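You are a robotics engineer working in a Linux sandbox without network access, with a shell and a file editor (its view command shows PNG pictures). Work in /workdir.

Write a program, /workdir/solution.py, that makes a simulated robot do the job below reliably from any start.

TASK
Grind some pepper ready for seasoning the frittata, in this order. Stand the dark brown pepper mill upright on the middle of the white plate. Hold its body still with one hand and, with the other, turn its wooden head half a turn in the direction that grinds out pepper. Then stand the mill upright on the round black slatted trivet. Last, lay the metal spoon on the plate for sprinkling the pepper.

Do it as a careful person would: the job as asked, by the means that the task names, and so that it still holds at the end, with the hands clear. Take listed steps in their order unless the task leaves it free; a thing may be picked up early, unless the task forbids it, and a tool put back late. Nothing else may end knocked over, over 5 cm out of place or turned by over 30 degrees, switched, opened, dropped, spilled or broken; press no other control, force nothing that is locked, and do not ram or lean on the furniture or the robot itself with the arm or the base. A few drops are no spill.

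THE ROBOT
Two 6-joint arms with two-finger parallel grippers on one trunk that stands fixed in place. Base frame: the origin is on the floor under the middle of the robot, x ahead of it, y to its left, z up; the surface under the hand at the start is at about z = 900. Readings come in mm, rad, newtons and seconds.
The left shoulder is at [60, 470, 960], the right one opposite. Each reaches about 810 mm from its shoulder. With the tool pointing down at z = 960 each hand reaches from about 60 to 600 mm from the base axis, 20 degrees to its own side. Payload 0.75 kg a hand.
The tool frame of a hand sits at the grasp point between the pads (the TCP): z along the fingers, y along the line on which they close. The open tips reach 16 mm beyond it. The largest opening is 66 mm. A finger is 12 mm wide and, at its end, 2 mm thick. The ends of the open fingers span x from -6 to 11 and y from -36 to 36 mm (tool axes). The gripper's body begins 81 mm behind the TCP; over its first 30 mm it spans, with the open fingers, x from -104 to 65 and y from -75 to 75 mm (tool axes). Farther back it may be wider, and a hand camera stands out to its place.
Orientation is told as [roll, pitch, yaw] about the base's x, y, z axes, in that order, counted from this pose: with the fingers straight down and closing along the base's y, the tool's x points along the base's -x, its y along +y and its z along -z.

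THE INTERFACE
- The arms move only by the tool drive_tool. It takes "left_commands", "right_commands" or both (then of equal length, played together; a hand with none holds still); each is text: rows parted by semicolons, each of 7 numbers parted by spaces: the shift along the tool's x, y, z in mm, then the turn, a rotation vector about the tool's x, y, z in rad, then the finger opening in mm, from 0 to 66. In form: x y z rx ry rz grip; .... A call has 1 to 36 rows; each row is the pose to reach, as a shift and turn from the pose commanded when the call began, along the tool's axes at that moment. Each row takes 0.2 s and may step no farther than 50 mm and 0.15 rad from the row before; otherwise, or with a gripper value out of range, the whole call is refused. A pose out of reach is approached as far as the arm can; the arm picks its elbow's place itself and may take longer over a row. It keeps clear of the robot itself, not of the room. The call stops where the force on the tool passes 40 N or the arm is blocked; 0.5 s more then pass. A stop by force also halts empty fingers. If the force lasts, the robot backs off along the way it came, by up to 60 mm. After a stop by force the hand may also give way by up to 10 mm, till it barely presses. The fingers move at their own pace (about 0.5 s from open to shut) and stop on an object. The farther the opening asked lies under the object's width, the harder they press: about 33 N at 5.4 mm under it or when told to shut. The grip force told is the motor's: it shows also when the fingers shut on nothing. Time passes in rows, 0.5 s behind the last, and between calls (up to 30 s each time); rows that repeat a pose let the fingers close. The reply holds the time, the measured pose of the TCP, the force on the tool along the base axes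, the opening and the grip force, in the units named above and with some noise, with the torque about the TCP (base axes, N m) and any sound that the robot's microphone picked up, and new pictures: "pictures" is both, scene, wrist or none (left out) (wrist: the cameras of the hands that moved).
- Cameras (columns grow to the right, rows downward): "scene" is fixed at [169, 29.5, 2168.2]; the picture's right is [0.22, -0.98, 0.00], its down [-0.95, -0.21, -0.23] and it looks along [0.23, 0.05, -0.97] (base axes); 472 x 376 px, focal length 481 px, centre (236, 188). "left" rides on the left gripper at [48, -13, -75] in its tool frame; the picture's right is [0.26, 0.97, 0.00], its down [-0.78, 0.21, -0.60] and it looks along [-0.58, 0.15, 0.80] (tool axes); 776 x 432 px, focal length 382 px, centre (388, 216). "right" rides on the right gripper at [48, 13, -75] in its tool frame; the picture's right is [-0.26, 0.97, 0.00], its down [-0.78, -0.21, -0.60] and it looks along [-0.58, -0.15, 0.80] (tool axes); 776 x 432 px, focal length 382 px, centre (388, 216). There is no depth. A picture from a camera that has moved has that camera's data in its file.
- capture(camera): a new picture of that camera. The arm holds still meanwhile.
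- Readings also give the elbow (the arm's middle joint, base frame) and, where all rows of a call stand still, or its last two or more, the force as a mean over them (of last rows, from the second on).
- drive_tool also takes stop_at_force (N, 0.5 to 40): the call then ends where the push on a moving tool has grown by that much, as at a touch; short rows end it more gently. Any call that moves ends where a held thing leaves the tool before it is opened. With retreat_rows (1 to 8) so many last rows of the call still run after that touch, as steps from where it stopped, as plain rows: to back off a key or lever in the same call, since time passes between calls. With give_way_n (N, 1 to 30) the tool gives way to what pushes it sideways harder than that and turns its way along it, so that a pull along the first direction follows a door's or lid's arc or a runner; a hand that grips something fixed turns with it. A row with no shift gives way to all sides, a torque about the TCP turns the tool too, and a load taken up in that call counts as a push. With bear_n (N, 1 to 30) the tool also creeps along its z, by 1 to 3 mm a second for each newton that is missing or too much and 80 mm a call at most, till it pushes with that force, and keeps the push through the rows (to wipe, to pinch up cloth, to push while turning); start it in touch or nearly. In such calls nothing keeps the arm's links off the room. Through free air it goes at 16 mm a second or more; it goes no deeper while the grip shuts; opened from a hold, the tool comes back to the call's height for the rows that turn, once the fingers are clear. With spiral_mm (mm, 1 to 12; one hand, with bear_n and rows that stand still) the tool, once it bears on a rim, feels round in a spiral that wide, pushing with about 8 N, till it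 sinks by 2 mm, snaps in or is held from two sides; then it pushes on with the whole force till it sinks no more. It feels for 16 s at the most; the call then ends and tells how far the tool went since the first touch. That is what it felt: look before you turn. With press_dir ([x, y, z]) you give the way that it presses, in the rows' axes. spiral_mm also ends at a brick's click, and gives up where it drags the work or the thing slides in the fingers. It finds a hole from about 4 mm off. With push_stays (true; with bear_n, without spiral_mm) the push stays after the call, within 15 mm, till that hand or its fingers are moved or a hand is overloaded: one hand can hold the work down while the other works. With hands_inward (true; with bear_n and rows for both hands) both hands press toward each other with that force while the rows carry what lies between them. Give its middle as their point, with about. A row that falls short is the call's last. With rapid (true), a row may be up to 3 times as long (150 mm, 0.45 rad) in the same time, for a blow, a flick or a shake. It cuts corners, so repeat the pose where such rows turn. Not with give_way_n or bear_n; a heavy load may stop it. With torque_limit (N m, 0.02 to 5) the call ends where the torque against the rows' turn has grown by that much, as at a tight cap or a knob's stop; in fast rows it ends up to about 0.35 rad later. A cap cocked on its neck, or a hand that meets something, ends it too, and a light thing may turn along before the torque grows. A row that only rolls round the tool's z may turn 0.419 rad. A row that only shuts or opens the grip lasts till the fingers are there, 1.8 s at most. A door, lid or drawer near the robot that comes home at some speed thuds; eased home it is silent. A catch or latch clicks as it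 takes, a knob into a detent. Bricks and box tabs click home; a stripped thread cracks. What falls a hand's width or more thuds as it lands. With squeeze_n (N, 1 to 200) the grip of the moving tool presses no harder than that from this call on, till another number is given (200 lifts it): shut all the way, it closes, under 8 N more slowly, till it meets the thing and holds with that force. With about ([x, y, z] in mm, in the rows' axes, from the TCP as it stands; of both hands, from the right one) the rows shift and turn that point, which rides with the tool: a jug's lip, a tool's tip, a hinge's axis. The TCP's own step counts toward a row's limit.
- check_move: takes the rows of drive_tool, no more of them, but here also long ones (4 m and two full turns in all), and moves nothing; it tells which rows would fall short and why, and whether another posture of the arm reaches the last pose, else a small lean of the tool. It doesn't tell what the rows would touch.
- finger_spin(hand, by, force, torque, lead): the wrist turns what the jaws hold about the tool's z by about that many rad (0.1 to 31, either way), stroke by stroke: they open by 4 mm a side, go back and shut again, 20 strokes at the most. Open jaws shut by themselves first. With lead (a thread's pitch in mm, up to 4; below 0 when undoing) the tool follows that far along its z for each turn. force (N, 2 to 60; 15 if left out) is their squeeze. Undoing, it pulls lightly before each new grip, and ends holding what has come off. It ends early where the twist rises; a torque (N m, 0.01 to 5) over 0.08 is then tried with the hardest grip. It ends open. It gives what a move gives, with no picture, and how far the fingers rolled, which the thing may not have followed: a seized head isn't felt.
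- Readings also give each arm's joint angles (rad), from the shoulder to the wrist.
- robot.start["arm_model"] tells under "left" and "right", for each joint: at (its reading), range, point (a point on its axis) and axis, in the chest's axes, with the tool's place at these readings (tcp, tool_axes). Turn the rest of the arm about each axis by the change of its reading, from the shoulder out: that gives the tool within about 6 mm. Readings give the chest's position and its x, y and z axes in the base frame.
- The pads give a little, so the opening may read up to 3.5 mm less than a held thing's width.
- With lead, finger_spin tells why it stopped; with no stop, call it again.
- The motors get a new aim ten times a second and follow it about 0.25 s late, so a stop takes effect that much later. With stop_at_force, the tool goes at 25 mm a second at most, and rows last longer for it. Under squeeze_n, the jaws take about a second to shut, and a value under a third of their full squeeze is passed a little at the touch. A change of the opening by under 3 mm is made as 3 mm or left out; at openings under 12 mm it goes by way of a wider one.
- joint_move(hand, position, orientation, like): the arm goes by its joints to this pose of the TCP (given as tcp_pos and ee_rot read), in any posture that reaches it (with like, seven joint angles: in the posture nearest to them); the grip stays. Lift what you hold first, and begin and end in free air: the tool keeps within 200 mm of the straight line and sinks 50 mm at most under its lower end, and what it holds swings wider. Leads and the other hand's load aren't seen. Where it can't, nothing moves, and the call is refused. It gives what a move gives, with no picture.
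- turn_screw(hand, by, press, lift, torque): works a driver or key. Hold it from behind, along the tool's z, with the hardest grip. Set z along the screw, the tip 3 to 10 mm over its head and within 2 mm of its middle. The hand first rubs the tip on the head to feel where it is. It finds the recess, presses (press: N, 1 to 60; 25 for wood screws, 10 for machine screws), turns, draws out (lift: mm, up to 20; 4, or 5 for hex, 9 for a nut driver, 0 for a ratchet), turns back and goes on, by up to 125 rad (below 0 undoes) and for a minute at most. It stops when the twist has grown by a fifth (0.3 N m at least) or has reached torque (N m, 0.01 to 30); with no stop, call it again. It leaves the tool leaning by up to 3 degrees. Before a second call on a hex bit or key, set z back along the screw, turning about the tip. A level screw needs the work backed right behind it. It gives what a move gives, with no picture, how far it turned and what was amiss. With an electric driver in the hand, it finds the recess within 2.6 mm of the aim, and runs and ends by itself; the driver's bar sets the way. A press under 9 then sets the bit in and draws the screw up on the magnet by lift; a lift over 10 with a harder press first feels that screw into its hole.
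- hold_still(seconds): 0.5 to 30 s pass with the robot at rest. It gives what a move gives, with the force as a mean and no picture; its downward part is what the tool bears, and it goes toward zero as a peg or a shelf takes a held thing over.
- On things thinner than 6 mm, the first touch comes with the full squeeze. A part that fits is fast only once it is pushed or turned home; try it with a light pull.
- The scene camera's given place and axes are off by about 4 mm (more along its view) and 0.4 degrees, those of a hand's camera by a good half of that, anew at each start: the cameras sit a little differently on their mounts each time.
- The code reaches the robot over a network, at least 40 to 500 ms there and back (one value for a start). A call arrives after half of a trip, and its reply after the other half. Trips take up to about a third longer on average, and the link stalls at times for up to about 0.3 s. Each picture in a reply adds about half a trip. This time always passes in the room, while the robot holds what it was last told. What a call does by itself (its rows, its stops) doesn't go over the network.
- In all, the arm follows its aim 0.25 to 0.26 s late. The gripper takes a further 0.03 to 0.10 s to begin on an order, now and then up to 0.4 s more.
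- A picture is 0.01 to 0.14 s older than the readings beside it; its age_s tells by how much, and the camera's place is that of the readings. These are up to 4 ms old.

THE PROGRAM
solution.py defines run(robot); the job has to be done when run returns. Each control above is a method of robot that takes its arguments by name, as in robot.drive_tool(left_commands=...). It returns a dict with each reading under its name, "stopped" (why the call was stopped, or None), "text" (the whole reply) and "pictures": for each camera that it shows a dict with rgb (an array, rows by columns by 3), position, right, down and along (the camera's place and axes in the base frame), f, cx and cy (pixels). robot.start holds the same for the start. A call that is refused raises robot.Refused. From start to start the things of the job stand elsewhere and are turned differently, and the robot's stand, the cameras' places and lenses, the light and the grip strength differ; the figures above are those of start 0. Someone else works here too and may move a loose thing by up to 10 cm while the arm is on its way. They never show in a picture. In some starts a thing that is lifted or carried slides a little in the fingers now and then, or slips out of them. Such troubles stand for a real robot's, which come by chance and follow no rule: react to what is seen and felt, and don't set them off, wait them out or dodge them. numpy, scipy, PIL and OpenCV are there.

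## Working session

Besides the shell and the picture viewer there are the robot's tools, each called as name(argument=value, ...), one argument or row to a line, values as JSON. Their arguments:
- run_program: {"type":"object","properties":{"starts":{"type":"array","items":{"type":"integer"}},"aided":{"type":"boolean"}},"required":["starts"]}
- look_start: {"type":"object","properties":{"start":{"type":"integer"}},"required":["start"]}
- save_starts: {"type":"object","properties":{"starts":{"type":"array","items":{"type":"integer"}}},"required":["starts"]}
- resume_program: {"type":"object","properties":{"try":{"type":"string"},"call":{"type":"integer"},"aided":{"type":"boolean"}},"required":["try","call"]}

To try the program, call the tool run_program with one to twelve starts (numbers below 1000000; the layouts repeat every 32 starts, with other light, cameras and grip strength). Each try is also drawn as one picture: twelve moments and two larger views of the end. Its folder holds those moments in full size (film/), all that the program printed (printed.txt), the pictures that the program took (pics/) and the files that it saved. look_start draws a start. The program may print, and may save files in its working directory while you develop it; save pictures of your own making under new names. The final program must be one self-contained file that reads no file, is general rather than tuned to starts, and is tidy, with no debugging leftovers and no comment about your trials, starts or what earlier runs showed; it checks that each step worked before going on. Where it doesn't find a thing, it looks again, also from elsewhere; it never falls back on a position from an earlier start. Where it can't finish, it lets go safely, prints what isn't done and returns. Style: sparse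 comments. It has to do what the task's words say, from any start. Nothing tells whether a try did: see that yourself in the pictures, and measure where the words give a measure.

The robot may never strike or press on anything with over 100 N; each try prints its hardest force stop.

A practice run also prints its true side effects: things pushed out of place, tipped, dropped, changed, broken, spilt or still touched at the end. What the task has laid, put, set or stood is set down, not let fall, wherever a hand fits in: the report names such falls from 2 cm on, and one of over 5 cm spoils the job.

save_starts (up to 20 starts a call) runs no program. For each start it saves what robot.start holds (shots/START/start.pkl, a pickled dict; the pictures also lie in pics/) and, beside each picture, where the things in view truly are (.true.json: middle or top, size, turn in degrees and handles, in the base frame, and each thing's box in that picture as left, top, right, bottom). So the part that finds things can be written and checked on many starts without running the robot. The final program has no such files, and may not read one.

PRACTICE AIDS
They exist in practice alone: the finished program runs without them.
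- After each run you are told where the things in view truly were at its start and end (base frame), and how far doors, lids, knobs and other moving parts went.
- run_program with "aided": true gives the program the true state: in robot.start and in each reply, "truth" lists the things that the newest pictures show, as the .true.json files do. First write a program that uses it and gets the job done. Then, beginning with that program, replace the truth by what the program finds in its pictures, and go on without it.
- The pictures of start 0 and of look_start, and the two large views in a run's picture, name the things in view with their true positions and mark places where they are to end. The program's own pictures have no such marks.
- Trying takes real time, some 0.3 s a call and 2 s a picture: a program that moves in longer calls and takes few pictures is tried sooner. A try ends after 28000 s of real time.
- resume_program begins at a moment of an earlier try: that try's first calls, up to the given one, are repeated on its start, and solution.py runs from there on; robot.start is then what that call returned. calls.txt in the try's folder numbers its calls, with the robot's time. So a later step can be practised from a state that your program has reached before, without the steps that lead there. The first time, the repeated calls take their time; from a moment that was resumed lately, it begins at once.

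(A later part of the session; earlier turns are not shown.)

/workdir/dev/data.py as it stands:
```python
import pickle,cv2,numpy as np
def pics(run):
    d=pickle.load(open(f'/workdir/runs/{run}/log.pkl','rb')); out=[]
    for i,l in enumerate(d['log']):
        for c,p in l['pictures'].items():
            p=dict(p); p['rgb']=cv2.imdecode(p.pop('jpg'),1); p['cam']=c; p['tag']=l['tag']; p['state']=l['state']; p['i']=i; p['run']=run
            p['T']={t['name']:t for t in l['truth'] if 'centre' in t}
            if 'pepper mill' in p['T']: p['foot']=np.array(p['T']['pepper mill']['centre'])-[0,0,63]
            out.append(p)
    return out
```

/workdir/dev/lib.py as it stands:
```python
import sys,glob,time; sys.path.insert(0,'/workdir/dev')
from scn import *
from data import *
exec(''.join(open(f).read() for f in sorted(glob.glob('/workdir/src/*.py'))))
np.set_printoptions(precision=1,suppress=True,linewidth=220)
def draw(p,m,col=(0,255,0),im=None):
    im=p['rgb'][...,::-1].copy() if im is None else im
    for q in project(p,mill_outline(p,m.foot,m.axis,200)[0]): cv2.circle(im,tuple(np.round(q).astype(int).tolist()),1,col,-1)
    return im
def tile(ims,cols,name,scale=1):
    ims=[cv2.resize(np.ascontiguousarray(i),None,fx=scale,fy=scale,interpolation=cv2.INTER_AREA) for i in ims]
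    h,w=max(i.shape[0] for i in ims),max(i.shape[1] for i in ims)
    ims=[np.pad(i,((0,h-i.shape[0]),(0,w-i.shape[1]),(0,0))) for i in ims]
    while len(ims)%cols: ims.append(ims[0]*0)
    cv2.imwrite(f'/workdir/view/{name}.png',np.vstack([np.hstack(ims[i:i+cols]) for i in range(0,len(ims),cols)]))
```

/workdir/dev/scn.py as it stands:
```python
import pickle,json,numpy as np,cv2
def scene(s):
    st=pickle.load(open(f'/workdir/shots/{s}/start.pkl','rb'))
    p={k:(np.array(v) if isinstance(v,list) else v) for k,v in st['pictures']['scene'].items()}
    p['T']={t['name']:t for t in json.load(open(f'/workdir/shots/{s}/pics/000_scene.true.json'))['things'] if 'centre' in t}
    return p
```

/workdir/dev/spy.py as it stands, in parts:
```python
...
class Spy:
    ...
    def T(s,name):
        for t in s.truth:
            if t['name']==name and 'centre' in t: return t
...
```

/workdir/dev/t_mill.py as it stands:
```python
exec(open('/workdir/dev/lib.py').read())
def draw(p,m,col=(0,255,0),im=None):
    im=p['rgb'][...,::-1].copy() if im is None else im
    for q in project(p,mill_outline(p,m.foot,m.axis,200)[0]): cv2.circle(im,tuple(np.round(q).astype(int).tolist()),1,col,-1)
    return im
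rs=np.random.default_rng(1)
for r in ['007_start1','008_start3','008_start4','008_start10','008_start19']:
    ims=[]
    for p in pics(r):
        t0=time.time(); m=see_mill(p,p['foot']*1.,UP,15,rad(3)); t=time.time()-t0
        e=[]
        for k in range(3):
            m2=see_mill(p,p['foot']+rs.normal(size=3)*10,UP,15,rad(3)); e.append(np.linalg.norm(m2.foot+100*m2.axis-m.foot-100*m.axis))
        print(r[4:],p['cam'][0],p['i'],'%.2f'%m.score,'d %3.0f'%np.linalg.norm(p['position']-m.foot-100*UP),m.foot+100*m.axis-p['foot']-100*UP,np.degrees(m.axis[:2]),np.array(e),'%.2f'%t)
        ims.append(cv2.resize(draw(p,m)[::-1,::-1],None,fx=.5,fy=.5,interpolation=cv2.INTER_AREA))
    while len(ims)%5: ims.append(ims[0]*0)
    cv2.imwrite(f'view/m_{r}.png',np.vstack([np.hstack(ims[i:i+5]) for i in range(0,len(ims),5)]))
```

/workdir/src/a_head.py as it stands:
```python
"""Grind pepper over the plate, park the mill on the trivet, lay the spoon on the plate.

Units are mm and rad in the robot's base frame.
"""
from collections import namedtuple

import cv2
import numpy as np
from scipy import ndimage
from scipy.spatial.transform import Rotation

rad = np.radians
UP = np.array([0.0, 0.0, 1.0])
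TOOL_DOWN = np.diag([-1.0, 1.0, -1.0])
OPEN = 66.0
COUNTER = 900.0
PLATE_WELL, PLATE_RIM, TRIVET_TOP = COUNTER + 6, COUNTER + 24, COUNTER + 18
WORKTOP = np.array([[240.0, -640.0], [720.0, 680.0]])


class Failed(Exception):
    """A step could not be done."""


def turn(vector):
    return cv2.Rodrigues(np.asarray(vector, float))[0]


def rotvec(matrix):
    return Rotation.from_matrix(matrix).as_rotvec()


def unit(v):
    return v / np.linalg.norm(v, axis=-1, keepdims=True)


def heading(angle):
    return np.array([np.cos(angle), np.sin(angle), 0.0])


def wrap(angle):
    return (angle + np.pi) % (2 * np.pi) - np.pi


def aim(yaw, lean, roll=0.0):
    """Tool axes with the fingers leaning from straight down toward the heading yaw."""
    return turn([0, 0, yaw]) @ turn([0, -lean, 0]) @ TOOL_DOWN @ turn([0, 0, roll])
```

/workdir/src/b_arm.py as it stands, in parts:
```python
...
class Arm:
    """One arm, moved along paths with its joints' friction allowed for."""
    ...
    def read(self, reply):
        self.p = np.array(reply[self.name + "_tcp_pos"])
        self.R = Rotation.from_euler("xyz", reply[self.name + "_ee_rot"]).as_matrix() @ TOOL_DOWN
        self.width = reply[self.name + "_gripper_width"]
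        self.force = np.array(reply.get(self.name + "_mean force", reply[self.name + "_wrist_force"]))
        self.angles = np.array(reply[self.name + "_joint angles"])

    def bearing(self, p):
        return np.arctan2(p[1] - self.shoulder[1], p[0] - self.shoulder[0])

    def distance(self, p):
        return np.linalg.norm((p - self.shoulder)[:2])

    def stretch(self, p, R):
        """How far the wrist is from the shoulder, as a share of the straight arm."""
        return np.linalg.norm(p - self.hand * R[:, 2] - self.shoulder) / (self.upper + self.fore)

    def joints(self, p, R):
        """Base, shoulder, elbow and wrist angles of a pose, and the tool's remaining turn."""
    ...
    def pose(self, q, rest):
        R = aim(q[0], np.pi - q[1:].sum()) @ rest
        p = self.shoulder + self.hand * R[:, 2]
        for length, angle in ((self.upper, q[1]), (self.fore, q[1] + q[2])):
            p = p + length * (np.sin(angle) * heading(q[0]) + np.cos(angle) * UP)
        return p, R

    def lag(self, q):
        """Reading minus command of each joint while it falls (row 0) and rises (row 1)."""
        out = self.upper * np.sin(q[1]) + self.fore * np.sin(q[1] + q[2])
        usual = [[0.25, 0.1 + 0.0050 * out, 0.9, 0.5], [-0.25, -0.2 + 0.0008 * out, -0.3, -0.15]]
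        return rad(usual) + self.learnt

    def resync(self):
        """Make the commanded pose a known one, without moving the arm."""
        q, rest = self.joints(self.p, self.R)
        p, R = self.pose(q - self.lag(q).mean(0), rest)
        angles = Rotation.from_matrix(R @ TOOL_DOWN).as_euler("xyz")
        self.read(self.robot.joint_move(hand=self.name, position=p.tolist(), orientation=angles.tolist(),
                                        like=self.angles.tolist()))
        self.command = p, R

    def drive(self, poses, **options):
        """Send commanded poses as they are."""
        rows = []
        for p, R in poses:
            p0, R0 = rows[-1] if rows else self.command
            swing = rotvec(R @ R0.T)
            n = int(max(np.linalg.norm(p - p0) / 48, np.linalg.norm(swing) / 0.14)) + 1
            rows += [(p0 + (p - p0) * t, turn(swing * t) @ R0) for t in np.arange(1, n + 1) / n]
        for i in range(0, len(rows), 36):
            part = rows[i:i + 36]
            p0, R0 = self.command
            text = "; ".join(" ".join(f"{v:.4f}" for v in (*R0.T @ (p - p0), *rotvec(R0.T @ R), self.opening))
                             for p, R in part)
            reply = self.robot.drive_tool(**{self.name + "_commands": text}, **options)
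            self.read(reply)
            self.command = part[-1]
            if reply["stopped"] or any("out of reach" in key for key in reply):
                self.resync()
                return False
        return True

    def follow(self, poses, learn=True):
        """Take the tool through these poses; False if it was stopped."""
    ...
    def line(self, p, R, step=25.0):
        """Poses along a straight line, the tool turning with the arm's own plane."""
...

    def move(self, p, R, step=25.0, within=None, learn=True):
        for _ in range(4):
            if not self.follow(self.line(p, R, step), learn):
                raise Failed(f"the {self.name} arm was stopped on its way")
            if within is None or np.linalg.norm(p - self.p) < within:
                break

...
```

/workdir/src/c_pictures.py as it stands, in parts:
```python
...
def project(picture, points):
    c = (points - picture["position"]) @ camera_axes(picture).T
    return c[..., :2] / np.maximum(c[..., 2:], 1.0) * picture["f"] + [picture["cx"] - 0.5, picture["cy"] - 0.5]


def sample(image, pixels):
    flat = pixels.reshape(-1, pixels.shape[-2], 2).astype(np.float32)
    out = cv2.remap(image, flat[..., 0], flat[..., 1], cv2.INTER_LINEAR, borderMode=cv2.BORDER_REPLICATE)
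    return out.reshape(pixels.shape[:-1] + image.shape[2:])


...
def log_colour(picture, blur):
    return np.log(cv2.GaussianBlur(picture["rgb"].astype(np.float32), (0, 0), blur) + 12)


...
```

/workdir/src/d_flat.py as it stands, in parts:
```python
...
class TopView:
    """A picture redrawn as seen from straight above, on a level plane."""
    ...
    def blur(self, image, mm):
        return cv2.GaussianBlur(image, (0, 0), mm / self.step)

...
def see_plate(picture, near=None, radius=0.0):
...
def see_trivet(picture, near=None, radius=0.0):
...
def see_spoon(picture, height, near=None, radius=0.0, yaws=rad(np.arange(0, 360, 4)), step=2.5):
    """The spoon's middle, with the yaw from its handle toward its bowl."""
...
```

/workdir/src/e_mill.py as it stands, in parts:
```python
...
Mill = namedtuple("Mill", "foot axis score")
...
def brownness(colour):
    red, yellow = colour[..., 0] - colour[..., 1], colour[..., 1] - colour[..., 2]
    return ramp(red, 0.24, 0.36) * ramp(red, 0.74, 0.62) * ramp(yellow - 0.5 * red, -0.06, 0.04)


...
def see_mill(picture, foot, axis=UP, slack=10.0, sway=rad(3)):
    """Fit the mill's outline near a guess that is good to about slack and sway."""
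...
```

save_starts(
  starts=[32,33,34,35,36,37,38,39,40,41,42,43,44,45,46,47,48,49,50,51],
)

```text
shots/32: start.pkl, pics/000_scene.true.json, pics/000_right.true.json, pics/000_left.true.json
shots/33: start.pkl, pics/000_scene.true.json, pics/000_right.true.json, pics/000_left.true.json
shots/34: start.pkl, pics/000_scene.true.json, pics/000_right.true.json, pics/000_left.true.json
shots/35: start.pkl, pics/000_scene.true.json, pics/000_right.true.json, pics/000_left.true.json
shots/36: start.pkl, pics/000_scene.true.json, pics/000_right.true.json, pics/000_left.true.json
shots/37: start.pkl, pics/000_scene.true.json, pics/000_right.true.json, pics/000_left.true.json
shots/38: start.pkl, pics/000_scene.true.json, pics/000_right.true.json, pics/000_left.true.json
shots/39: start.pkl, pics/000_scene.true.json, pics/000_right.true.json, pics/000_left.true.json
shots/40: start.pkl, pics/000_scene.true.json, pics/000_right.true.json, pics/000_left.true.json
shots/41: start.pkl, pics/000_scene.true.json, pics/000_right.true.json, pics/000_left.true.json
shots/42: start.pkl, pics/000_scene.true.json, pics/000_right.true.json, pics/000_left.true.json
shots/43: start.pkl, pics/000_scene.true.json, pics/000_right.true.json, pics/000_left.true.json
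shots/44: start.pkl, pics/000_scene.true.json, pics/000_right.true.json, pics/000_left.true.json
shots/45: start.pkl, pics/000_scene.true.json, pics/000_right.true.json, pics/000_left.true.json
shots/46: start.pkl, pics/000_scene.true.json, pics/000_right.true.json, pics/000_left.true.json
shots/47: start.pkl, pics/000_scene.true.json, pics/000_right.true.json, pics/000_left.true.json
shots/48: start.pkl, pics/000_scene.true.json, pics/000_right.true.json, pics/000_left.true.json
shots/49: start.pkl, pics/000_scene.true.json, pics/000_right.true.json, pics/000_left.true.json
shots/50: start.pkl, pics/000_scene.true.json, pics/000_right.true.json, pics/000_left.true.json
shots/51: start.pkl, pics/000_scene.true.json, pics/000_right.true.json, pics/000_left.true.json
```

save_starts(
  starts=[52,53,54,55,56,57,58,59,60,61,62,63,67,72,78,83,99,104,110,115],
)

```text
shots/52: start.pkl, pics/000_scene.true.json, pics/000_right.true.json, pics/000_left.true.json
shots/53: start.pkl, pics/000_scene.true.json, pics/000_right.true.json, pics/000_left.true.json
shots/54: start.pkl, pics/000_scene.true.json, pics/000_right.true.json, pics/000_left.true.json
shots/55: start.pkl, pics/000_scene.true.json, pics/000_right.true.json, pics/000_left.true.json
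shots/56: start.pkl, pics/000_scene.true.json, pics/000_right.true.json, pics/000_left.true.json
shots/57: start.pkl, pics/000_scene.true.json, pics/000_right.true.json, pics/000_left.true.json
shots/58: start.pkl, pics/000_scene.true.json, pics/000_right.true.json, pics/000_left.true.json
shots/59: start.pkl, pics/000_scene.true.json, pics/000_right.true.json, pics/000_left.true.json
shots/60: start.pkl, pics/000_scene.true.json, pics/000_right.true.json, pics/000_left.true.json
shots/61: start.pkl, pics/000_scene.true.json, pics/000_right.true.json, pics/000_left.true.json
shots/62: start.pkl, pics/000_scene.true.json, pics/000_right.true.json, pics/000_left.true.json
shots/63: start.pkl, pics/000_scene.true.json, pics/000_right.true.json, pics/000_left.true.json
shots/67: start.pkl, pics/000_scene.true.json, pics/000_right.true.json, pics/000_left.true.json
shots/72: start.pkl, pics/000_scene.true.json, pics/000_right.true.json, pics/000_left.true.json
shots/78: start.pkl, pics/000_scene.true.json, pics/000_right.true.json, pics/000_left.true.json
shots/83: start.pkl, pics/000_scene.true.json, pics/000_right.true.json, pics/000_left.true.json
shots/99: start.pkl, pics/000_scene.true.json, pics/000_right.true.json, pics/000_left.true.json
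shots/104: start.pkl, pics/000_scene.true.json, pics/000_right.true.json, pics/000_left.true.json
shots/110: start.pkl, pics/000_scene.true.json, pics/000_right.true.json, pics/000_left.true.json
shots/115: start.pkl, pics/000_scene.true.json, pics/000_right.true.json, pics/000_left.true.json
```

```bash
cd /workdir && cat >> src/e_mill.py <<'E'
def spot_mill(picture, support):
    """Seek the mill anywhere, standing or lying; support tells the height of the surface at a place."""
    view = TopView(picture, COUNTER + 100, step=4)
    brown = brownness(view.blur(view.colour, 2)) * view.shown
    blobs = view.blur(brown, 14)
    eye, best = picture["position"], Mill(None, UP, 0.0)
    for _ in range(3):
        at = np.unravel_index(blobs.argmax(), blobs.shape)
        if blobs[at] < 0.3:
            break
        near = np.linalg.norm(view.points - view.points[at], axis=-1) < 110
        spots = view.points[near & (blobs > 0.5 * blobs[at])]
        blobs[near] = 0
        ray = spots.mean(0) - eye
        middle = eye + ray * (COUNTER + 110 - eye[2]) / ray[2]
        foot = np.r_[middle[:2], support(middle)]
        fits = [see_mill(picture, foot, UP, np.array([12, 12, 5]), rad(0.5))]
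        middle = eye + ray * (support(middle) + 28 - eye[2]) / ray[2]
        along = np.linalg.svd(spots - spots.mean(0), full_matrices=False)[2][0]
        fits += [see_mill(picture, middle - 90 * axis, axis, np.array([12, 12, 8]), rad([5, 5, 8]))
                 for axis in (along, -along)]
        best = max(best, *fits, key=lambda fit: fit.score)
    return best


E
cat > dev/t_scene.py <<'E'
exec(open('/workdir/dev/lib.py').read())
import os
for s in sorted(int(x) for x in os.listdir('shots')):
    p=scene(s); T=p['T']
    a=see_plate(p); b=see_trivet(p); c=see_spoon(p,908); t0=time.time(); m=spot_mill(p,lambda q:932); t=time.time()-t0
    e=lambda x,n:(x-T[n]['centre'])[:2] if n in T else np.zeros(2)*np.nan
    o=e(a.place,'dinner plate')
    E=[e(b.place,'trivet')-o,e(c.place,'spoon')-o,e(m.foot,'pepper mill')-o]
    if s>31 and (min(a.score,b.score)<.68 or c.score<.55) or m.score<0.6 or m.axis[2]<.9 or np.nanmax(np.abs(E))>7 or np.isnan(E).any():
        print(s,'%.2f %.2f %.2f %.2f'%(a.score,b.score,c.score,m.score),o,*E,m.axis,round(np.degrees(wrap(c.yaw-rad(T['spoon']['yaw'])))),p['position'].round(),'%.2f'%t)
E
sleep 5; ls shots | wc -l; python3 dev/t_scene.py
```

```text
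72
3 0.82 0.73 0.62 0.73 [ -4.9 -15.1] [nan nan] [ 5.5 -4.1] [ 2.8 -1.6] [0. 0. 1.] -1 [ 322.  118. 2178.] 0.46
21 0.85 0.76 0.58 0.82 [6.4 8.1] [ 0.6 -0.8] [-8.3 -5.2] [ 3.5 -1.1] [-0. -0.  1.] -2 [ 107.   59. 2121.] 0.47
28 0.92 0.80 0.56 0.77 [-9.3 -3.4] [-2.7 -0.9] [7.6 4.3] [2.7 3.5] [-0.  0.  1.] 1 [ 149. -171. 2087.] 0.46
35 0.83 0.79 0.64 0.65 [-6.4 -5.9] [nan nan] [ 4.5 -3.6] [ 0.4 -1.5] [0. 0. 1.] -5 [ 515.  298. 2128.] 0.50
39 0.90 0.77 0.74 0.53 [1.9 3.7] [ 1.6 -2.7] [0.1 0.4] [ 0.7 -1.2] [-0.  0.  1.] 0 [ 237.   28. 2192.] 0.47
40 0.94 0.69 0.58 0.55 [11.  12.2] [-2.1 -3.5] [2.1 2.4] [-0.7 -3.5] [-0. -0.  1.] -2 [ 410.  405. 2106.] 0.47
48 0.88 0.65 0.77 0.75 [4.5 2. ] [-0.7 -1. ] [-3. -0.] [1.8 0.3] [-0.  0.  1.] 2 [ 285.   95. 2226.] 0.43
60 0.92 0.80 0.48 0.74 [15.1  3.8] [ 0.9 -0.7] [0.6 2.2] [-0.1  1.8] [-0. -0.  1.] 1 [ 420. -214. 2103.] 0.47
62 0.82 0.79 0.43 0.74 [-4.9 -0. ] [-0.   0.9] [5.5 5.2] [ 2.7 -1.7] [-0.  0.  1.] 1 [ 303.  244. 2111.] 0.44
67 0.90 0.72 0.55 0.70 [-1.2  0.4] [nan nan] [ 3.6 -1. ] [ 0.5 -0.9] [-0.  0.  1.] -1 [ 398.  175. 2170.] 0.46
99 0.85 0.71 0.56 0.82 [ -6.4 -11.5] [nan nan] [ 2.8 -2.5] [3.2 0.3] [-0.  0.  1.] -1 [  51. -129. 2126.] 0.44
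110 0.87 0.75 0.54 0.74 [ 4.6 -6.2] [-4.   2.3] [ 4.2 -1.4] [ 1.6 -0.3] [-0.  0.  1.] 1 [ 432.  195. 2148.] 0.41
```

```bash
cd /workdir
python3 - <<'E'
s=open('/workdir/src/b_arm.py').read()
old=s[s.index("    def resync(self):"):s.index("    def drive(self")]
new='''    def at_ease(self):
        """The command under which the arm stays where it is without pushing."""
        q, rest = self.joints(self.p, self.R)
        return self.pose(q - self.lag(q).mean(0), rest)

    def resync(self):
        """Make the commanded pose a known one, without moving the arm."""
        self.command = p, R = self.at_ease()
        angles = Rotation.from_matrix(R @ TOOL_DOWN).as_euler("xyz")
        try:
            self.read(self.robot.joint_move(hand=self.name, position=p.tolist(), orientation=angles.tolist(),
                                            like=self.angles.tolist()))
        except self.robot.Refused:
            self.command = self.p, self.R

    def relax(self):
        self.drive([self.at_ease()] * 2)

'''
s=s.replace(old,new)
old=s[s.index("    def move(self"):]
new='''    def move(self, p, R, step=25.0, learn=True):
        if not self.follow(self.line(p, R, step), learn):
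            raise Failed(f"the {self.name} arm was stopped on its way")

    def lower(self, depth):
        """Sink in short steps until the tool no longer follows; False if it met nothing."""
        start, R, heights = self.p, self.R, [self.p[2]]
        for sunk in np.arange(3.5, depth, 3.5):
            if not self.follow([(start - sunk * UP, R)], learn=False):
                return True
            heights.append(self.p[2])
            if len(heights) > 2 and heights[-3] - heights[-1] < 3 and sunk - (start[2] - self.p[2]) > 5.5:
                self.relax()
                return True
        return False

    def steepest(self, p):
        """The largest lean at p that keeps the wrist well in front of the shoulder."""
        return np.arcsin(np.clip((self.distance(p) - 110) / self.hand, 0, 1))

    def withdraw(self):
        """Draw the fingers back from whatever stands between them."""
        q, rest = self.joints(self.p, self.R)
        lean = np.pi - q[1:].sum()
        p = self.p - 60 * self.R[:, 2] + 25 * np.sin(lean) * (UP - heading(q[0]))
        self.move(p, aim(q[0], min(lean, self.steepest(p))) @ rest, step=12)

    def park(self):
        if np.linalg.norm(self.p - self.home) > 15:
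            self.move(self.home, aim(self.bearing(self.home), 0), step=40)

    def grip(self, opening, **options):
        self.opening = opening
        self.drive([self.command] * 4, **options)

    def look(self):
        return self.robot.capture(camera=self.name)["pictures"][self.name]


'''
s=s.replace(old,new)
open('/workdir/src/b_arm.py','w').write(s)
E
cat > src/f_job.py <<'E'
# ---------------------------------------------------------------- handling the mill

WAIST, HEAD = 80.0, 153.0


def level_gap(a, b):
    return np.linalg.norm((a - b)[:2])


def upright(mill):
    return mill.axis[2] > np.cos(rad(15))


def waist_grasp(lean):
    """The mill in the tool's axes when it is held at its waist with this lean."""
    axis = -np.array([np.sin(lean), 0, np.cos(lean)])
    return Mill(-WAIST * axis, axis, 1.0)


def side_pose(arm, grasp, mill):
    """The tool pose, in the arm's own plane, at which a mill held like grasp comes to be at mill."""
    p = mill.foot + WAIST * mill.axis
    for _ in range(3):
        yaw = arm.bearing(p)
        ahead, aside, up = turn([0, 0, -yaw]) @ mill.axis
        x, y, z = grasp.axis
        swing = np.arcsin(np.clip(aside / np.hypot(x, y), -1, 1))
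        lean = np.arctan2(np.hypot(x, y) * np.cos(swing), -z) - np.arctan2(ahead, up)
        R = aim(yaw, lean, wrap(np.pi - swing - np.arctan2(y, x)))
        p = mill.foot - R @ grasp.foot
    return p, R


def head_pose(arm, mill, lean, twist, back=0.0):
    """The tool pose on the mill's head, turned clockwise about the mill's axis by twist."""
    p = mill.foot + HEAD * mill.axis
    R = turn(-twist * mill.axis) @ turn(np.cross(UP, mill.axis)) @ aim(arm.bearing(p), lean)
    return p - back * R[:, 2], R


def sight_mill(arm, guess, slack, sway):
    """The mill as the hand's camera places it, which is what the fingers have to go by."""
    picture = arm.look()
    for factor in (1, 2, 0.5):
        mill = see_mill(picture, guess.foot, guess.axis, slack * factor, sway * np.sqrt(factor))
        if mill.score > 0.48:
            return mill
    raise Failed("the mill is not where it was")


def survey_mill(arm, foot, lean):
    """Look at the whole mill from a little way off."""
    yaw = arm.bearing(foot)
    lean = min(lean, arm.steepest(foot - 150 * heading(yaw)))
    drop = rad(54) - lean
    arm.move(foot + 120 * UP - 150 * (np.cos(drop) * heading(yaw) - np.sin(drop) * UP), aim(yaw, lean))
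    mill = sight_mill(arm, Mill(foot, UP, 0.0), 14, rad(3.5))
    if not upright(mill):
        raise Failed("the mill is not standing")
    return mill


def close_in(arm, mill, pose_at, leeway):
    """Go to a pose that depends on the mill, and correct it by sight."""
    for _ in range(3):
        arm.move(*pose_at(mill), step=12)
        mill = sight_mill(arm, mill, 4, rad(1.5))
        p, R = pose_at(mill)
        miss = abs((p - arm.p) @ R) / leeway
        if miss.max() < 1 and np.linalg.norm(rotvec(R.T @ arm.R)) < rad(3):
            break
    if miss.max() > 2.5:
        raise Failed("the hand could not be lined up with the mill")
    return mill


def grasp_waist(arm, foot, lean):
    """Take the standing mill from the side; gives the mill as it stood."""
    mill = survey_mill(arm, foot, rad(55))

    def pose_at(mill, back=0.0):
        p, R = side_pose(arm, waist_grasp(lean), mill)
        p = p - back * R[:, 2]
        excess = max(0.0, lean - arm.steepest(p)) if back else 0.0
        return p, turn(excess * R[:, 1]) @ R

    mill = close_in(arm, mill, lambda mill: pose_at(mill, 55), [8, 4, 10])
    mill = close_in(arm, mill, pose_at, [4, 2.5, 4])
    arm.grip(0)
    arm.relax()
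    if not 30 < arm.width < 48:
        raise Failed("the fingers did not close on the mill's waist")
    return mill


def feel_grasp(arm, grasp):
    """How the mill sits in the hand now."""
    if arm.width < 20:
        raise Failed("the mill slipped out of the hand")
    mill = sight_mill(arm, Mill(arm.p + arm.R @ grasp.foot, arm.R @ grasp.axis, 0.0), 5, rad(4))
    return Mill((mill.foot - arm.p) @ arm.R, mill.axis @ arm.R, mill.score)


# ---------------------------------------------------------------- the job

class Job:
    def __init__(self, robot):
        self.robot = robot
        self.arms = self.left, self.right = Arm(robot, "left"), Arm(robot, "right")
        self.places = {}
        self.turned = 0.0

    def scene(self):
        return self.robot.capture(camera="scene")["pictures"]["scene"]

    def nearer_first(self, p):
        return sorted(self.arms, key=lambda arm: arm.distance(p))

    def pictures(self, first=None):
        yield first or self.scene()
        for arm in self.arms:
            arm.park()
        yield self.scene()

    def find(self, name, picture=None):
        see, least = {"plate": (see_plate, 0.35), "trivet": (see_trivet, 0.35),
                      "mill": (lambda picture: spot_mill(picture, lambda p: self.support(picture, p)), 0.4),
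                      "spoon": (lambda picture: see_spoon(picture, COUNTER + 8), 0.35)}[name]
        for picture in self.pictures(picture):
            found = see(picture)
            if found.score > least:
                self.places[name] = found[0]
                return found
        raise Failed(f"the {name} was not found")

    def support(self, picture, p):
        """Height of what a thing at p rests on."""
        for name, radius, height in (("plate", 130, PLATE_WELL), ("trivet", 85, TRIVET_TOP)):
            if name in self.places and level_gap(p, self.places[name]) < radius:
                return height
        ring = np.array([[np.r_[p[:2], BOARD_TOP] + 55 * heading(a) for a in np.arange(0, 6.28, 0.1)]])
        colour = sample(log_colour(picture, 1), project(picture, ring))[0]
        wood = (colour[:, 1] - colour[:, 2] > 0.25) & (colour[:, 0] - colour[:, 1] < 0.34)
        return BOARD_TOP if wood.mean() > 0.2 else COUNTER

    def stand_mill(self, name):
        """Stand the mill on the middle of the plate or the trivet, unless it is there."""
        for _ in range(4):
            picture = self.scene()
            goal = self.find(name, picture).place
            mill = self.find("mill", picture)
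            if upright(mill) and level_gap(mill.foot, goal) < {"plate": 14, "trivet": 25}[name]:
                return
            arm = min(self.arms, key=lambda arm: max(arm.distance(mill.foot), arm.distance(goal)))
            for other in self.arms:
                if other is not arm:
                    other.park()
            self.carry_mill(arm, mill, name)
        raise Failed(f"the mill would not stand on the {name}")

    def carry_mill(self, arm, mill, name):
        see, height = {"plate": (see_plate, PLATE_WELL), "trivet": (see_trivet, TRIVET_TOP)}[name]
        goal = self.places[name]
        lean = rad(62)
        while lean < rad(76) and max(arm.stretch(p + WAIST * UP, aim(arm.bearing(p), lean))
                                     for p in (mill.foot + 30 * UP, goal + 40 * UP)) > 0.95:
            lean += rad(2)
        stood = grasp_waist(arm, mill.foot, lean)
        grasp = feel_grasp(arm, waist_grasp(lean))

        # The arm's own errors turn with it about its shoulder.
        def go(foot, **options):
            swing = turn([0, 0, arm.bearing(foot) - arm.bearing(mill.foot)])
            there = Mill(foot + swing @ (stood.foot - mill.foot), swing @ stood.axis, 0.0)
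            arm.move(*side_pose(arm, grasp, there), **options)

        high = max(mill.foot[2] + 30, PLATE_RIM + 32)
        arm.move(arm.p + 14 * UP, arm.R, step=5)
        go(np.r_[mill.foot[:2] + 30 * unit(goal - mill.foot)[:2], high], step=10)
        foot = np.r_[goal[:2], high]
        for _ in range(4):
            go(foot, step=18)
            grasp = feel_grasp(arm, grasp)
            picture = self.scene()
            seen = see(picture, goal, 130)
            if seen.score > 0.2:
                goal = self.places[name] = seen.place
            hanging = see_mill(picture, foot, UP, np.array([12, 12, 0]), rad(2))
            miss = goal - (hanging.foot if hanging.score > 0.35 else foot)
            foot[:2] += miss[:2]
            if np.linalg.norm(miss[:2]) < 15:
                break
        go(np.r_[foot[:2], height + 14], step=8)
        if not arm.lower(45):
            raise Failed(f"the mill did not come to rest on the {name}")
        arm.grip(OPEN)
        arm.withdraw()
        survey_mill(arm, np.r_[goal[:2], height], rad(40))

    def grind(self):
        self.stand_mill("plate")
        foot = self.places["mill"]
        turner, holder = self.nearer_first(foot)
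        survey = survey_mill(turner, foot, rad(20))
        grasp_waist(holder, foot, rad(78))
        mill = sight_mill(turner, survey, 5, rad(2))
        swing = rad(46)
        lean = 0.0
        while lean < rad(45) and max(turner.stretch(*head_pose(turner, mill, lean, twist, back))
                                     for twist in (-swing, swing) for back in (0, 50)) > 0.975:
            lean += rad(1)
        mill = close_in(turner, mill, lambda mill: head_pose(turner, mill, lean, -swing, 50), [4, 3, 10])
        for _ in range(5):
            left = HALF_TURN - self.turned
            if left < rad(6):
                break
            stroke = left / np.ceil(left / (2.1 * swing))
            mill = close_in(turner, mill, lambda mill: head_pose(turner, mill, lean, -stroke / 2), [2.5, 2, 3])
            turner.grip(0)
            turner.relax()
            if not 44 < turner.width < 57:
                raise Failed("the fingers did not close on the mill's head")
            p, R = turner.p, turner.R
            head = mill.foot + HEAD * mill.axis
            head = head + R[:, 1] * ((p - head) @ R[:, 1])
            swings = [turn(-angle * mill.axis) for angle in np.linspace(0, stroke, 16)[1:]]
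            turner.follow([(head + S @ (p - head), S @ R) for S in swings], learn=False)
            self.turned -= rotvec(turner.R @ R.T) @ mill.axis
            turner.relax()
            turner.grip(OPEN)
            if HALF_TURN - self.turned > rad(6):
                turner.follow([head_pose(turner, mill, lean, twist) for twist in np.linspace(stroke, 0, 10) - stroke / 2])
        turner.withdraw()
        turner.park()
        holder.grip(OPEN)
        holder.withdraw()
        if HALF_TURN - self.turned > rad(6):
            raise Failed("the head did not go round")

    def lay_spoon(self):
        arm = self.right
        self.left.park()
        picture = self.scene()
        plate = self.find("plate", picture).place
        spoon = self.find("spoon", picture)
        lean = rad(12)
        while lean < rad(42) and arm.stretch(plate + 25 * UP, aim(arm.bearing(plate), lean)) > 0.96:
            lean += rad(1)
        flip = np.pi * (np.cos(spoon.yaw - arm.bearing(spoon.place)) < 0)
        seen = spoon
        for back, above, reach in ((70, 110, 45), (15, 50, 15)):
            yaw = seen.yaw + flip
            arm.move(seen.place - back * heading(yaw) + above * UP, aim(yaw, lean))
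            seen = see_spoon(arm.look(), COUNTER + 8, seen.place, reach, seen.yaw + rad(np.arange(-12, 13, 1.5)), 1.25)
        yaw = seen.yaw + flip
        handle = seen.place - 12 * heading(seen.yaw)
        arm.opening = 32.0
        arm.move(np.r_[handle[:2], COUNTER + 32], aim(yaw, lean), step=10)
        arm.look()
        if not arm.lower(45):
            raise Failed("the fingers did not reach the spoon")
        arm.look()
        arm.grip(0)
        arm.look()
        rested = arm.p[2]
        arm.move(arm.p + 50 * UP, arm.R, step=10)
        yaw = arm.bearing(plate)
        over = np.r_[(plate - 12 * heading(yaw + flip))[:2], rested + 50]
        arm.move(over, aim(yaw, lean), step=18)
        arm.look()
        arm.move(over - 25 * UP, aim(yaw, lean), step=10)
        arm.lower(45)
        arm.grip(35)
        arm.withdraw()
        arm.look()
        arm.opening = OPEN
        arm.park()
        self.scene()


def run(robot):
    job = Job(robot)
    job.grind()
    job.stand_mill("trivet")
    job.lay_spoon()
E
sed -i 's/^PLATE_WELL, PLATE_RIM, TRIVET_TOP = .*/PLATE_WELL, PLATE_RIM, TRIVET_TOP, BOARD_TOP = COUNTER + np.array([6, 24, 18, 38])\nHALF_TURN = rad(183)/' src/a_head.py
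cat > dev/hook.py <<'E'


# ---- dev hooks
import pickle,traceback,builtins
np.set_printoptions(precision=1,suppress=True,linewidth=200)
LOG=[]; TXT=[]
def say(*a): TXT.append(f'[{len(LOG)}] '+' '.join(str(x) for x in a))
class Spy:
    def __init__(s,r): s._r=r; s.start=r.start; s.Refused=r.Refused; s.last={a:b for a,b in r.start.items() if a not in('pictures','truth')}; s.old=''
    def __getattr__(s,n):
        f=getattr(s._r,n)
        def g(**k):
            try: r=f(**k)
            except s._r.Refused as e: say('REFUSED',n,e); raise
            if 'clock' in r: s.last={a:b for a,b in r.items() if a not in('pictures','truth')}
            tr=[t for t in r.get('truth',[]) if any(x in t['name'] for x in('pepper','plate','spoon','trivet'))] if r.get('pictures') else []
            LOG.append(dict(call=n,k=k,tag='',state=s.last,truth=tr,pictures={c:dict({a:b for a,b in p.items() if a!='rgb'},jpg=cv2.imencode('.png',p['rgb'])[1]) for c,p in (r.get('pictures') or {}).items()}))
            if r.get('stopped'): say('STOPPED',n,r['stopped'])
            for key in r:
                if 'reach' in key or 'sound' in key or 'heard' in key: say('NOTE',key,r[key])
            for t in tr:
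                key=t['name']+('c' if 'centre' in t else '')
                v=str((t.get('centre'),t.get('tilt'),t.get('yaw'),t.get('now')))
                if 'centre' in t and OLD.get(key)!=v: OLD[key]=v; say('   TRUE',t['name'],t.get('centre'),*[f'{a} {t[a]}' for a in('tilt','yaw','now') if a in t])
            return r
        return g
OLD={}
def _wrap(name,fmt,owner=None):
    f=getattr(owner,name) if owner else globals()[name]
    def g(*a,**k):
        r=f(*a,**k); t=fmt(r,*a,**k)
        if t: say(name,t)
        return r
    setattr(owner,name,g) if owner else globals().__setitem__(name,g)
_wrap('see_mill',lambda r,p,foot,axis=UP,slack=10,sway=0,*a,**k: f"{'scene' if p['rgb'].shape[1]<500 else 'wrist'} {r.score:.2f} foot {r.foot} d {r.foot-foot} axis {np.degrees(r.axis[:2])}" if r.score>.3 or p['rgb'].shape[1]>500 else '')
for n in('see_plate','see_trivet','see_spoon'): _wrap(n,lambda r,*a,**k:f'{r.score:.2f} {r.place} {np.degrees(r.yaw):.0f}')
_wrap('move',lambda r,s,p,R,*a,**k:f'{s.name} {p} err {s.p-p} {np.degrees(rotvec(s.R@R.T))} lean {np.degrees(np.arccos(-R[2,2])):.0f} st {s.stretch(p,R):.2f} w {s.width} F {s.force.round()}',Arm)
_wrap('lower',lambda r,s,*a,**k:f'{s.name} {r} {s.p} F {s.force.round()} z '+str([l['state'][s.name+'_tcp_pos'][2] for l in LOG[-10:]]),Arm)
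_wrap('grip',lambda r,s,*a,**k:f'{s.name} {a} w {s.width} {s.p}',Arm)
_wrap('feel_grasp',lambda r,*a:f'waist {r.foot+WAIST*r.axis} lean {np.degrees(np.arctan2(-r.axis[0],-r.axis[2])):.1f} side {np.degrees(r.axis[1]):.1f}')
_wrap('grind',lambda r,s:f'turned {np.degrees(s.turned):.1f}',Job)
_init=Failed.__init__
def _fi(s,*a): _init(s,*a); say('FAILED',*a)
Failed.__init__=_fi
_run=run
def run(robot):
    robot=Spy(robot)
    try: _run(robot)
    except Exception: say(traceback.format_exc()); print(traceback.format_exc()[-600:])
    finally:
        open('trace.txt','w').write('\n'.join(TXT)+'\n')
        pickle.dump(dict(start={a:b for a,b in robot.start.items() if a!='pictures'},log=LOG),open('log.pkl','wb'))
E
cat > mk.sh <<'E'
#!/bin/sh
cd /workdir
cat src/*.py > solution.py
for f in "$@"; do cat dev/$f.py >> solution.py; done
python3 -c "import ast;ast.parse(open('solution.py').read())"
E
chmod +x mk.sh; ./mk.sh hook; wc -l solution.py
```

```text
854 solution.py
```

run_program(
  starts=[0,3,9],
  aided=true,
)

```text
start 0: the program ran to its end; ended at 48 s after 31 calls; force stops 0; side effects: none; picture: runs/011_start0/film.png
truly, at the start (base frame, mm): pepper mill middle [592.0, 68.0, 1001.0], turned -90.0 degrees; dinner plate middle [356.0, 43.0, 912.0], turned 77.0 degrees; pepper mill head middle [592.0, 68.0, 1090.0], turned to 0.0 degrees (shut 0.0, open 360.0); trivet top [425.0, 410.0, 918.0], turned 134.0 degrees; spoon middle [346.0, -273.0, 909.0], turned 67.0 degrees; trivet middle [425.0, 410.0, 909.0], turned 134.0 degrees; salt mill head middle [630.0, -510.0, 1052.0], turned to 0.0 degrees (shut 0.0, open 360.0); oven temperature dial middle [219.0, 530.0, 796.0], turned to 0.0 degrees (shut 0.0, open 260.0); salt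 mill middle [630.0, -510.0, 963.0], turned -90.0 degrees; back left burner knob middle [598.0, 308.0, 917.0], turned to 0.0 degrees (shut 0.0, open 180.0)
truly, at the end (base frame, mm): pepper mill middle [356.0, 35.0, 969.0], turned -109.0 degrees; dinner plate middle [356.0, 43.0, 912.0], turned 77.0 degrees; pepper mill head middle [356.0, 35.0, 1058.0], turned to 0.0 degrees (shut 0.0, open 360.0); trivet top [425.0, 410.0, 918.0], turned 134.0 degrees; spoon middle [346.0, -273.0, 909.0], turned 67.0 degrees; pepper mill nut middle [356.0, 35.0, 1090.0], turned to 0.0 degrees (shut 0.0, open 180.0); top drawer unit drawer middle [459.0, 100.0, 769.0], slid to 0.0 (shut 0.0, open 475.0); trivet middle [425.0, 410.0, 909.0], turned 134.0 degrees; salt mill head middle [630.0, -510.0, 1052.0], turned to 0.0 degrees (shut 0.0, open 360.0); courgette slice middle [638.0, -53.0, 984.0], turned -23.0 degrees; back left burner knob middle [598.0, 308.0, 917.0], turned to 0.0 degrees (shut 0.0, open 180.0); courgette slice middle [658.0, -15.0, 984.0], turned 151.0 degrees; courgette offcut middle [676.0, 10.0, 984.0], turned 10.0 degrees; salt mill middle [630.0, -510.0, 963.0], turned -90.0 degrees; courgette slice middle [678.0, -49.0, 984.0], turned 138.0 degrees; courgette slice middle [664.0, -83.0, 984.0], turned 156.0 degrees
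truly, parts that move: pepper mill head turns from 0 (shut) to 360 (open) degrees: 0 at the start, 0 to 0 on the way, 0 at the end; salt mill head turns from 0 (shut) to 360 (open) degrees: 0 at the start, 0 to 0 on the way, 0 at the end; oven temperature dial turns from 0 (shut) to 260 (open) degrees: 0 at the start, 0 to 0 on the way, 0 at the end; back left burner knob turns from 0 (shut) to 180 (open) degrees: 0 at the start, 0 to 0 on the way, 0 at the end; pepper mill nut turns from 0 (shut) to 180 (open) degrees: 0 at the start, 0 to 0 on the way, 0 at the end; front left burner knob turns from 0 (shut) to 180 (open) degrees: 0 at the start, 0 to 0 on the way, 0 at the end; top drawer unit drawer slides from 0 (shut) to 475 (open) mm: 0 at the start, 0 to 0 on the way, 0 at the end
_mill
    survey_mill(arm, np.r_[goal[:2], height], rad(40))
    ~~~~~~~~~~~^^^^^^^^^^^^^^^^^^^^^^^^^^^^^^^^^^^^^^^
  File "solution.py", line 573, in survey_mill
    arm.move(foot + 120 * UP - 150 * (np.cos(drop) * heading(yaw) - np.sin(drop) * UP), aim(yaw, lean))
    ~~~~~~~~^^^^^^^^^^^^^^^^^^^^^^^^^^^^^^^^^^^^^^^^^^^^^^^^^^^^^^^^^^^^^^^^^^^^^^^^^^^^^^^^^^^^^^^^^^^
  File "solution.py", line 833, in g
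    r=f(*a,**k); t=fmt(r,*a,**k)
  File "solution.py", line 187, in move
    raise Failed(f"the {self.name} arm was stopped on its way")
<run_path>.Failed: the left arm was stopped on its way

start 3: the program ran to its end; ended at 238 s after 131 calls; force stops 0; side effects: none; picture: runs/011_start3/film.png
truly, at the start (base frame, mm): pepper mill middle [592.0, -132.0, 1001.0], turned -90.0 degrees; dinner plate middle [358.0, -212.0, 912.0], turned 90.0 degrees; pepper mill head middle [592.0, -132.0, 1090.0], turned to 0.0 degrees (shut 0.0, open 360.0); trivet top [450.0, 115.0, 918.0], turned -176.0 degrees; spoon middle [362.0, -430.0, 909.0], turned -19.0 degrees; oven temperature dial middle [219.0, 330.0, 796.0], turned to 0.0 degrees (shut 0.0, open 260.0); salt mill head middle [630.0, -710.0, 1052.0], turned to 0.0 degrees (shut 0.0, open 360.0); oven mode dial middle [219.0, 670.0, 796.0], turned to 0.0 degrees (shut 0.0, open 270.0); table fork middle [679.0, -348.0, 1028.0], turned 63.0 degrees; courgette slice middle [638.0, -253.0, 984.0], turned -23.0 degrees; courgette slice middle [664.0, -283.0, 984.0], turned 156.0 degrees; pepper mill nut middle [592.0, -132.0, 1122.0], turned to 0.0 degrees (shut 0.0, open 180.0); front middle burner cap middle [675.0, 550.0, 924.0], turned -90.0 degrees
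truly, at the end (base frame, mm): pepper mill middle [445.0, 118.0, 981.0], turned -70.0 degrees; dinner plate middle [358.0, -212.0, 912.0], turned 90.0 degrees; pepper mill head middle [445.0, 118.0, 1070.0], turned to 181.1 degrees (shut 0.0, open 360.0); spoon middle [357.0, -246.0, 921.0], turned 25.0 degrees; pepper mill nut middle [445.0, 118.0, 1102.0], turned to 0.0 degrees (shut 0.0, open 180.0); oven temperature dial middle [219.0, 330.0, 796.0], turned to 0.0 degrees (shut 0.0, open 260.0); salt mill head middle [630.0, -710.0, 1052.0], turned to 0.0 degrees (shut 0.0, open 360.0); table fork middle [679.0, -348.0, 1028.0], turned 63.0 degrees; courgette slice middle [638.0, -253.0, 984.0], turned -23.0 degrees; courgette slice middle [664.0, -283.0, 984.0], turned 156.0 degrees
truly, parts that move: pepper mill head turns from 0 (shut) to 360 (open) degrees: 0 at the start, 0 to 181.1 on the way, 181.1 at the end; oven temperature dial turns from 0 (shut) to 260 (open) degrees: 0 at the start, 0 to 0 on the way, 0 at the end; salt mill head turns from 0 (shut) to 360 (open) degrees: 0 at the start, 0 to 0 on the way, 0 at the end; oven mode dial turns from 0 (shut) to 270 (open) degrees: 0 at the start, 0 to 0 on the way, 0 at the end; pepper mill nut turns from 0 (shut) to 180 (open) degrees: 0 at the start, 0 to 0 on the way, 0 at the end; top drawer unit drawer slides from 0 (shut) to 475 (open) mm: 0 at the start, 0 to 0 on the way, 0 at the end; back left burner knob turns from 0 (shut) to 180 (open) degrees: 0 at the start, 0 to 0 on the way, 0 at the end; front left burner knob turns from 0 (shut) to 180 (open) degrees: 0 at the start, 0 to 0 on the way, 0 at the end

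start 9: the program ran to its end; ended at 194 s after 125 calls; force stops 0; side effects: none; picture: runs/011_start9/film.png
truly, at the start (base frame, mm): pepper mill middle [592.0, 168.0, 1001.0], turned -90.0 degrees; dinner plate middle [385.0, 150.0, 912.0], turned -90.0 degrees; pepper mill head middle [592.0, 168.0, 1090.0], turned to 0.0 degrees (shut 0.0, open 360.0); trivet top [303.0, 401.0, 918.0], turned 5.0 degrees; spoon middle [417.0, -182.0, 909.0], turned 149.0 degrees; trivet middle [303.0, 401.0, 909.0], turned 5.0 degrees; salt mill nut middle [630.0, -410.0, 1084.0], turned to 0.0 degrees (shut 0.0, open 180.0); salt mill head middle [630.0, -410.0, 1052.0], turned to 0.0 degrees (shut 0.0, open 360.0); back left burner knob middle [598.0, 408.0, 917.0], turned to 0.0 degrees (shut 0.0, open 180.0); salt mill middle [630.0, -410.0, 963.0], turned -90.0 degrees; pepper mill nut middle [592.0, 168.0, 1122.0], turned to 0.0 degrees (shut 0.0, open 180.0); front left burner knob middle [658.0, 408.0, 917.0], turned to 0.0 degrees (shut 0.0, open 180.0)
truly, at the end (base frame, mm): pepper mill middle [301.0, 395.0, 981.0], turned -78.0 degrees; dinner plate middle [385.0, 150.0, 912.0], turned -90.0 degrees; pepper mill head middle [301.0, 395.0, 1070.0], turned to 182.0 degrees (shut 0.0, open 360.0); spoon middle [424.0, -187.0, 909.0], turned 150.0 degrees; pepper mill nut middle [301.0, 395.0, 1102.0], turned to 0.0 degrees (shut 0.0, open 180.0); trivet middle [303.0, 401.0, 909.0], turned 5.0 degrees; table fork middle [679.0, -48.0, 1028.0], turned 63.0 degrees; courgette slice middle [664.0, 17.0, 984.0], turned 156.0 degrees; courgette slice middle [638.0, 47.0, 984.0], turned -23.0 degrees; checked tea towel middle [692.0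, -29.0, 901.0], its own corners [[849.0, 122.0, 901.0], [810.0, -155.0, 901.0], [835.0, -131.0, 902.0], [853.0, 147.0, 904.0]], 50% lying open; wooden chopping board middle [688.0, 30.0, 920.0], turned -91.0 degrees; courgette slice middle [678.0, 51.0, 984.0], turned 138.0 degrees; courgette slice middle [736.0, -23.0, 984.0], turned 94.0 degrees; red mixing bowl middle [702.0, 38.0, 1005.0], turned -54.0 degrees; courgette slice middle [658.0, 85.0, 984.0], turned 151.0 degrees; courgette slice middle [725.0, 21.0, 984.0], turned -36.0 degrees
truly, parts that move: pepper mill head turns from 0 (shut) to 360 (open) degrees: 0 at the start, 0 to 182 on the way, 182 at the end; salt mill nut turns from 0 (shut) to 180 (open) degrees: 0 at the start, 0 to 0 on the way, 0 at the end; salt mill head turns from 0 (shut) to 360 (open) degrees: 0 at the start, 0 to 0 on the way, 0 at the end; back left burner knob turns from 0 (shut) to 180 (open) degrees: 0 at the start, 0 to 0 on the way, 0 at the end; pepper mill nut turns from 0 (shut) to 180 (open) degrees: 0 at the start, 0 to 0 on the way, 0 at the end; front left burner knob turns from 0 (shut) to 180 (open) degrees: 0 at the start, 0 to 0 on the way, 0 at the end; back middle burner knob turns from 0 (shut) to 180 (open) degrees: 0 at the start, 0 to 0 on the way, 0 at the end
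Traceback (most recent call last):
  File "solution.py", line 850, in run
    try: _run(robot)
         ~~~~^^^^^^^
  File "solution.py", line 802, in run
    job.lay_spoon()
    ~~~~~~~~~~~~~^^
  File "solution.py", line 783, in lay_spoon
    arm.move(arm.p + 50 * UP, arm.R, step=10)
    ~~~~~~~~^^^^^^^^^^^^^^^^^^^^^^^^^^^^^^^^^
  File "solution.py", line 833, in g
    r=f(*a,**k); t=fmt(r,*a,**k)
  File "solution.py", line 187, in move
    raise Failed(f"the {self.name} arm was stopped on its way")
<run_path>.Failed: the right arm was stopped on its way
```

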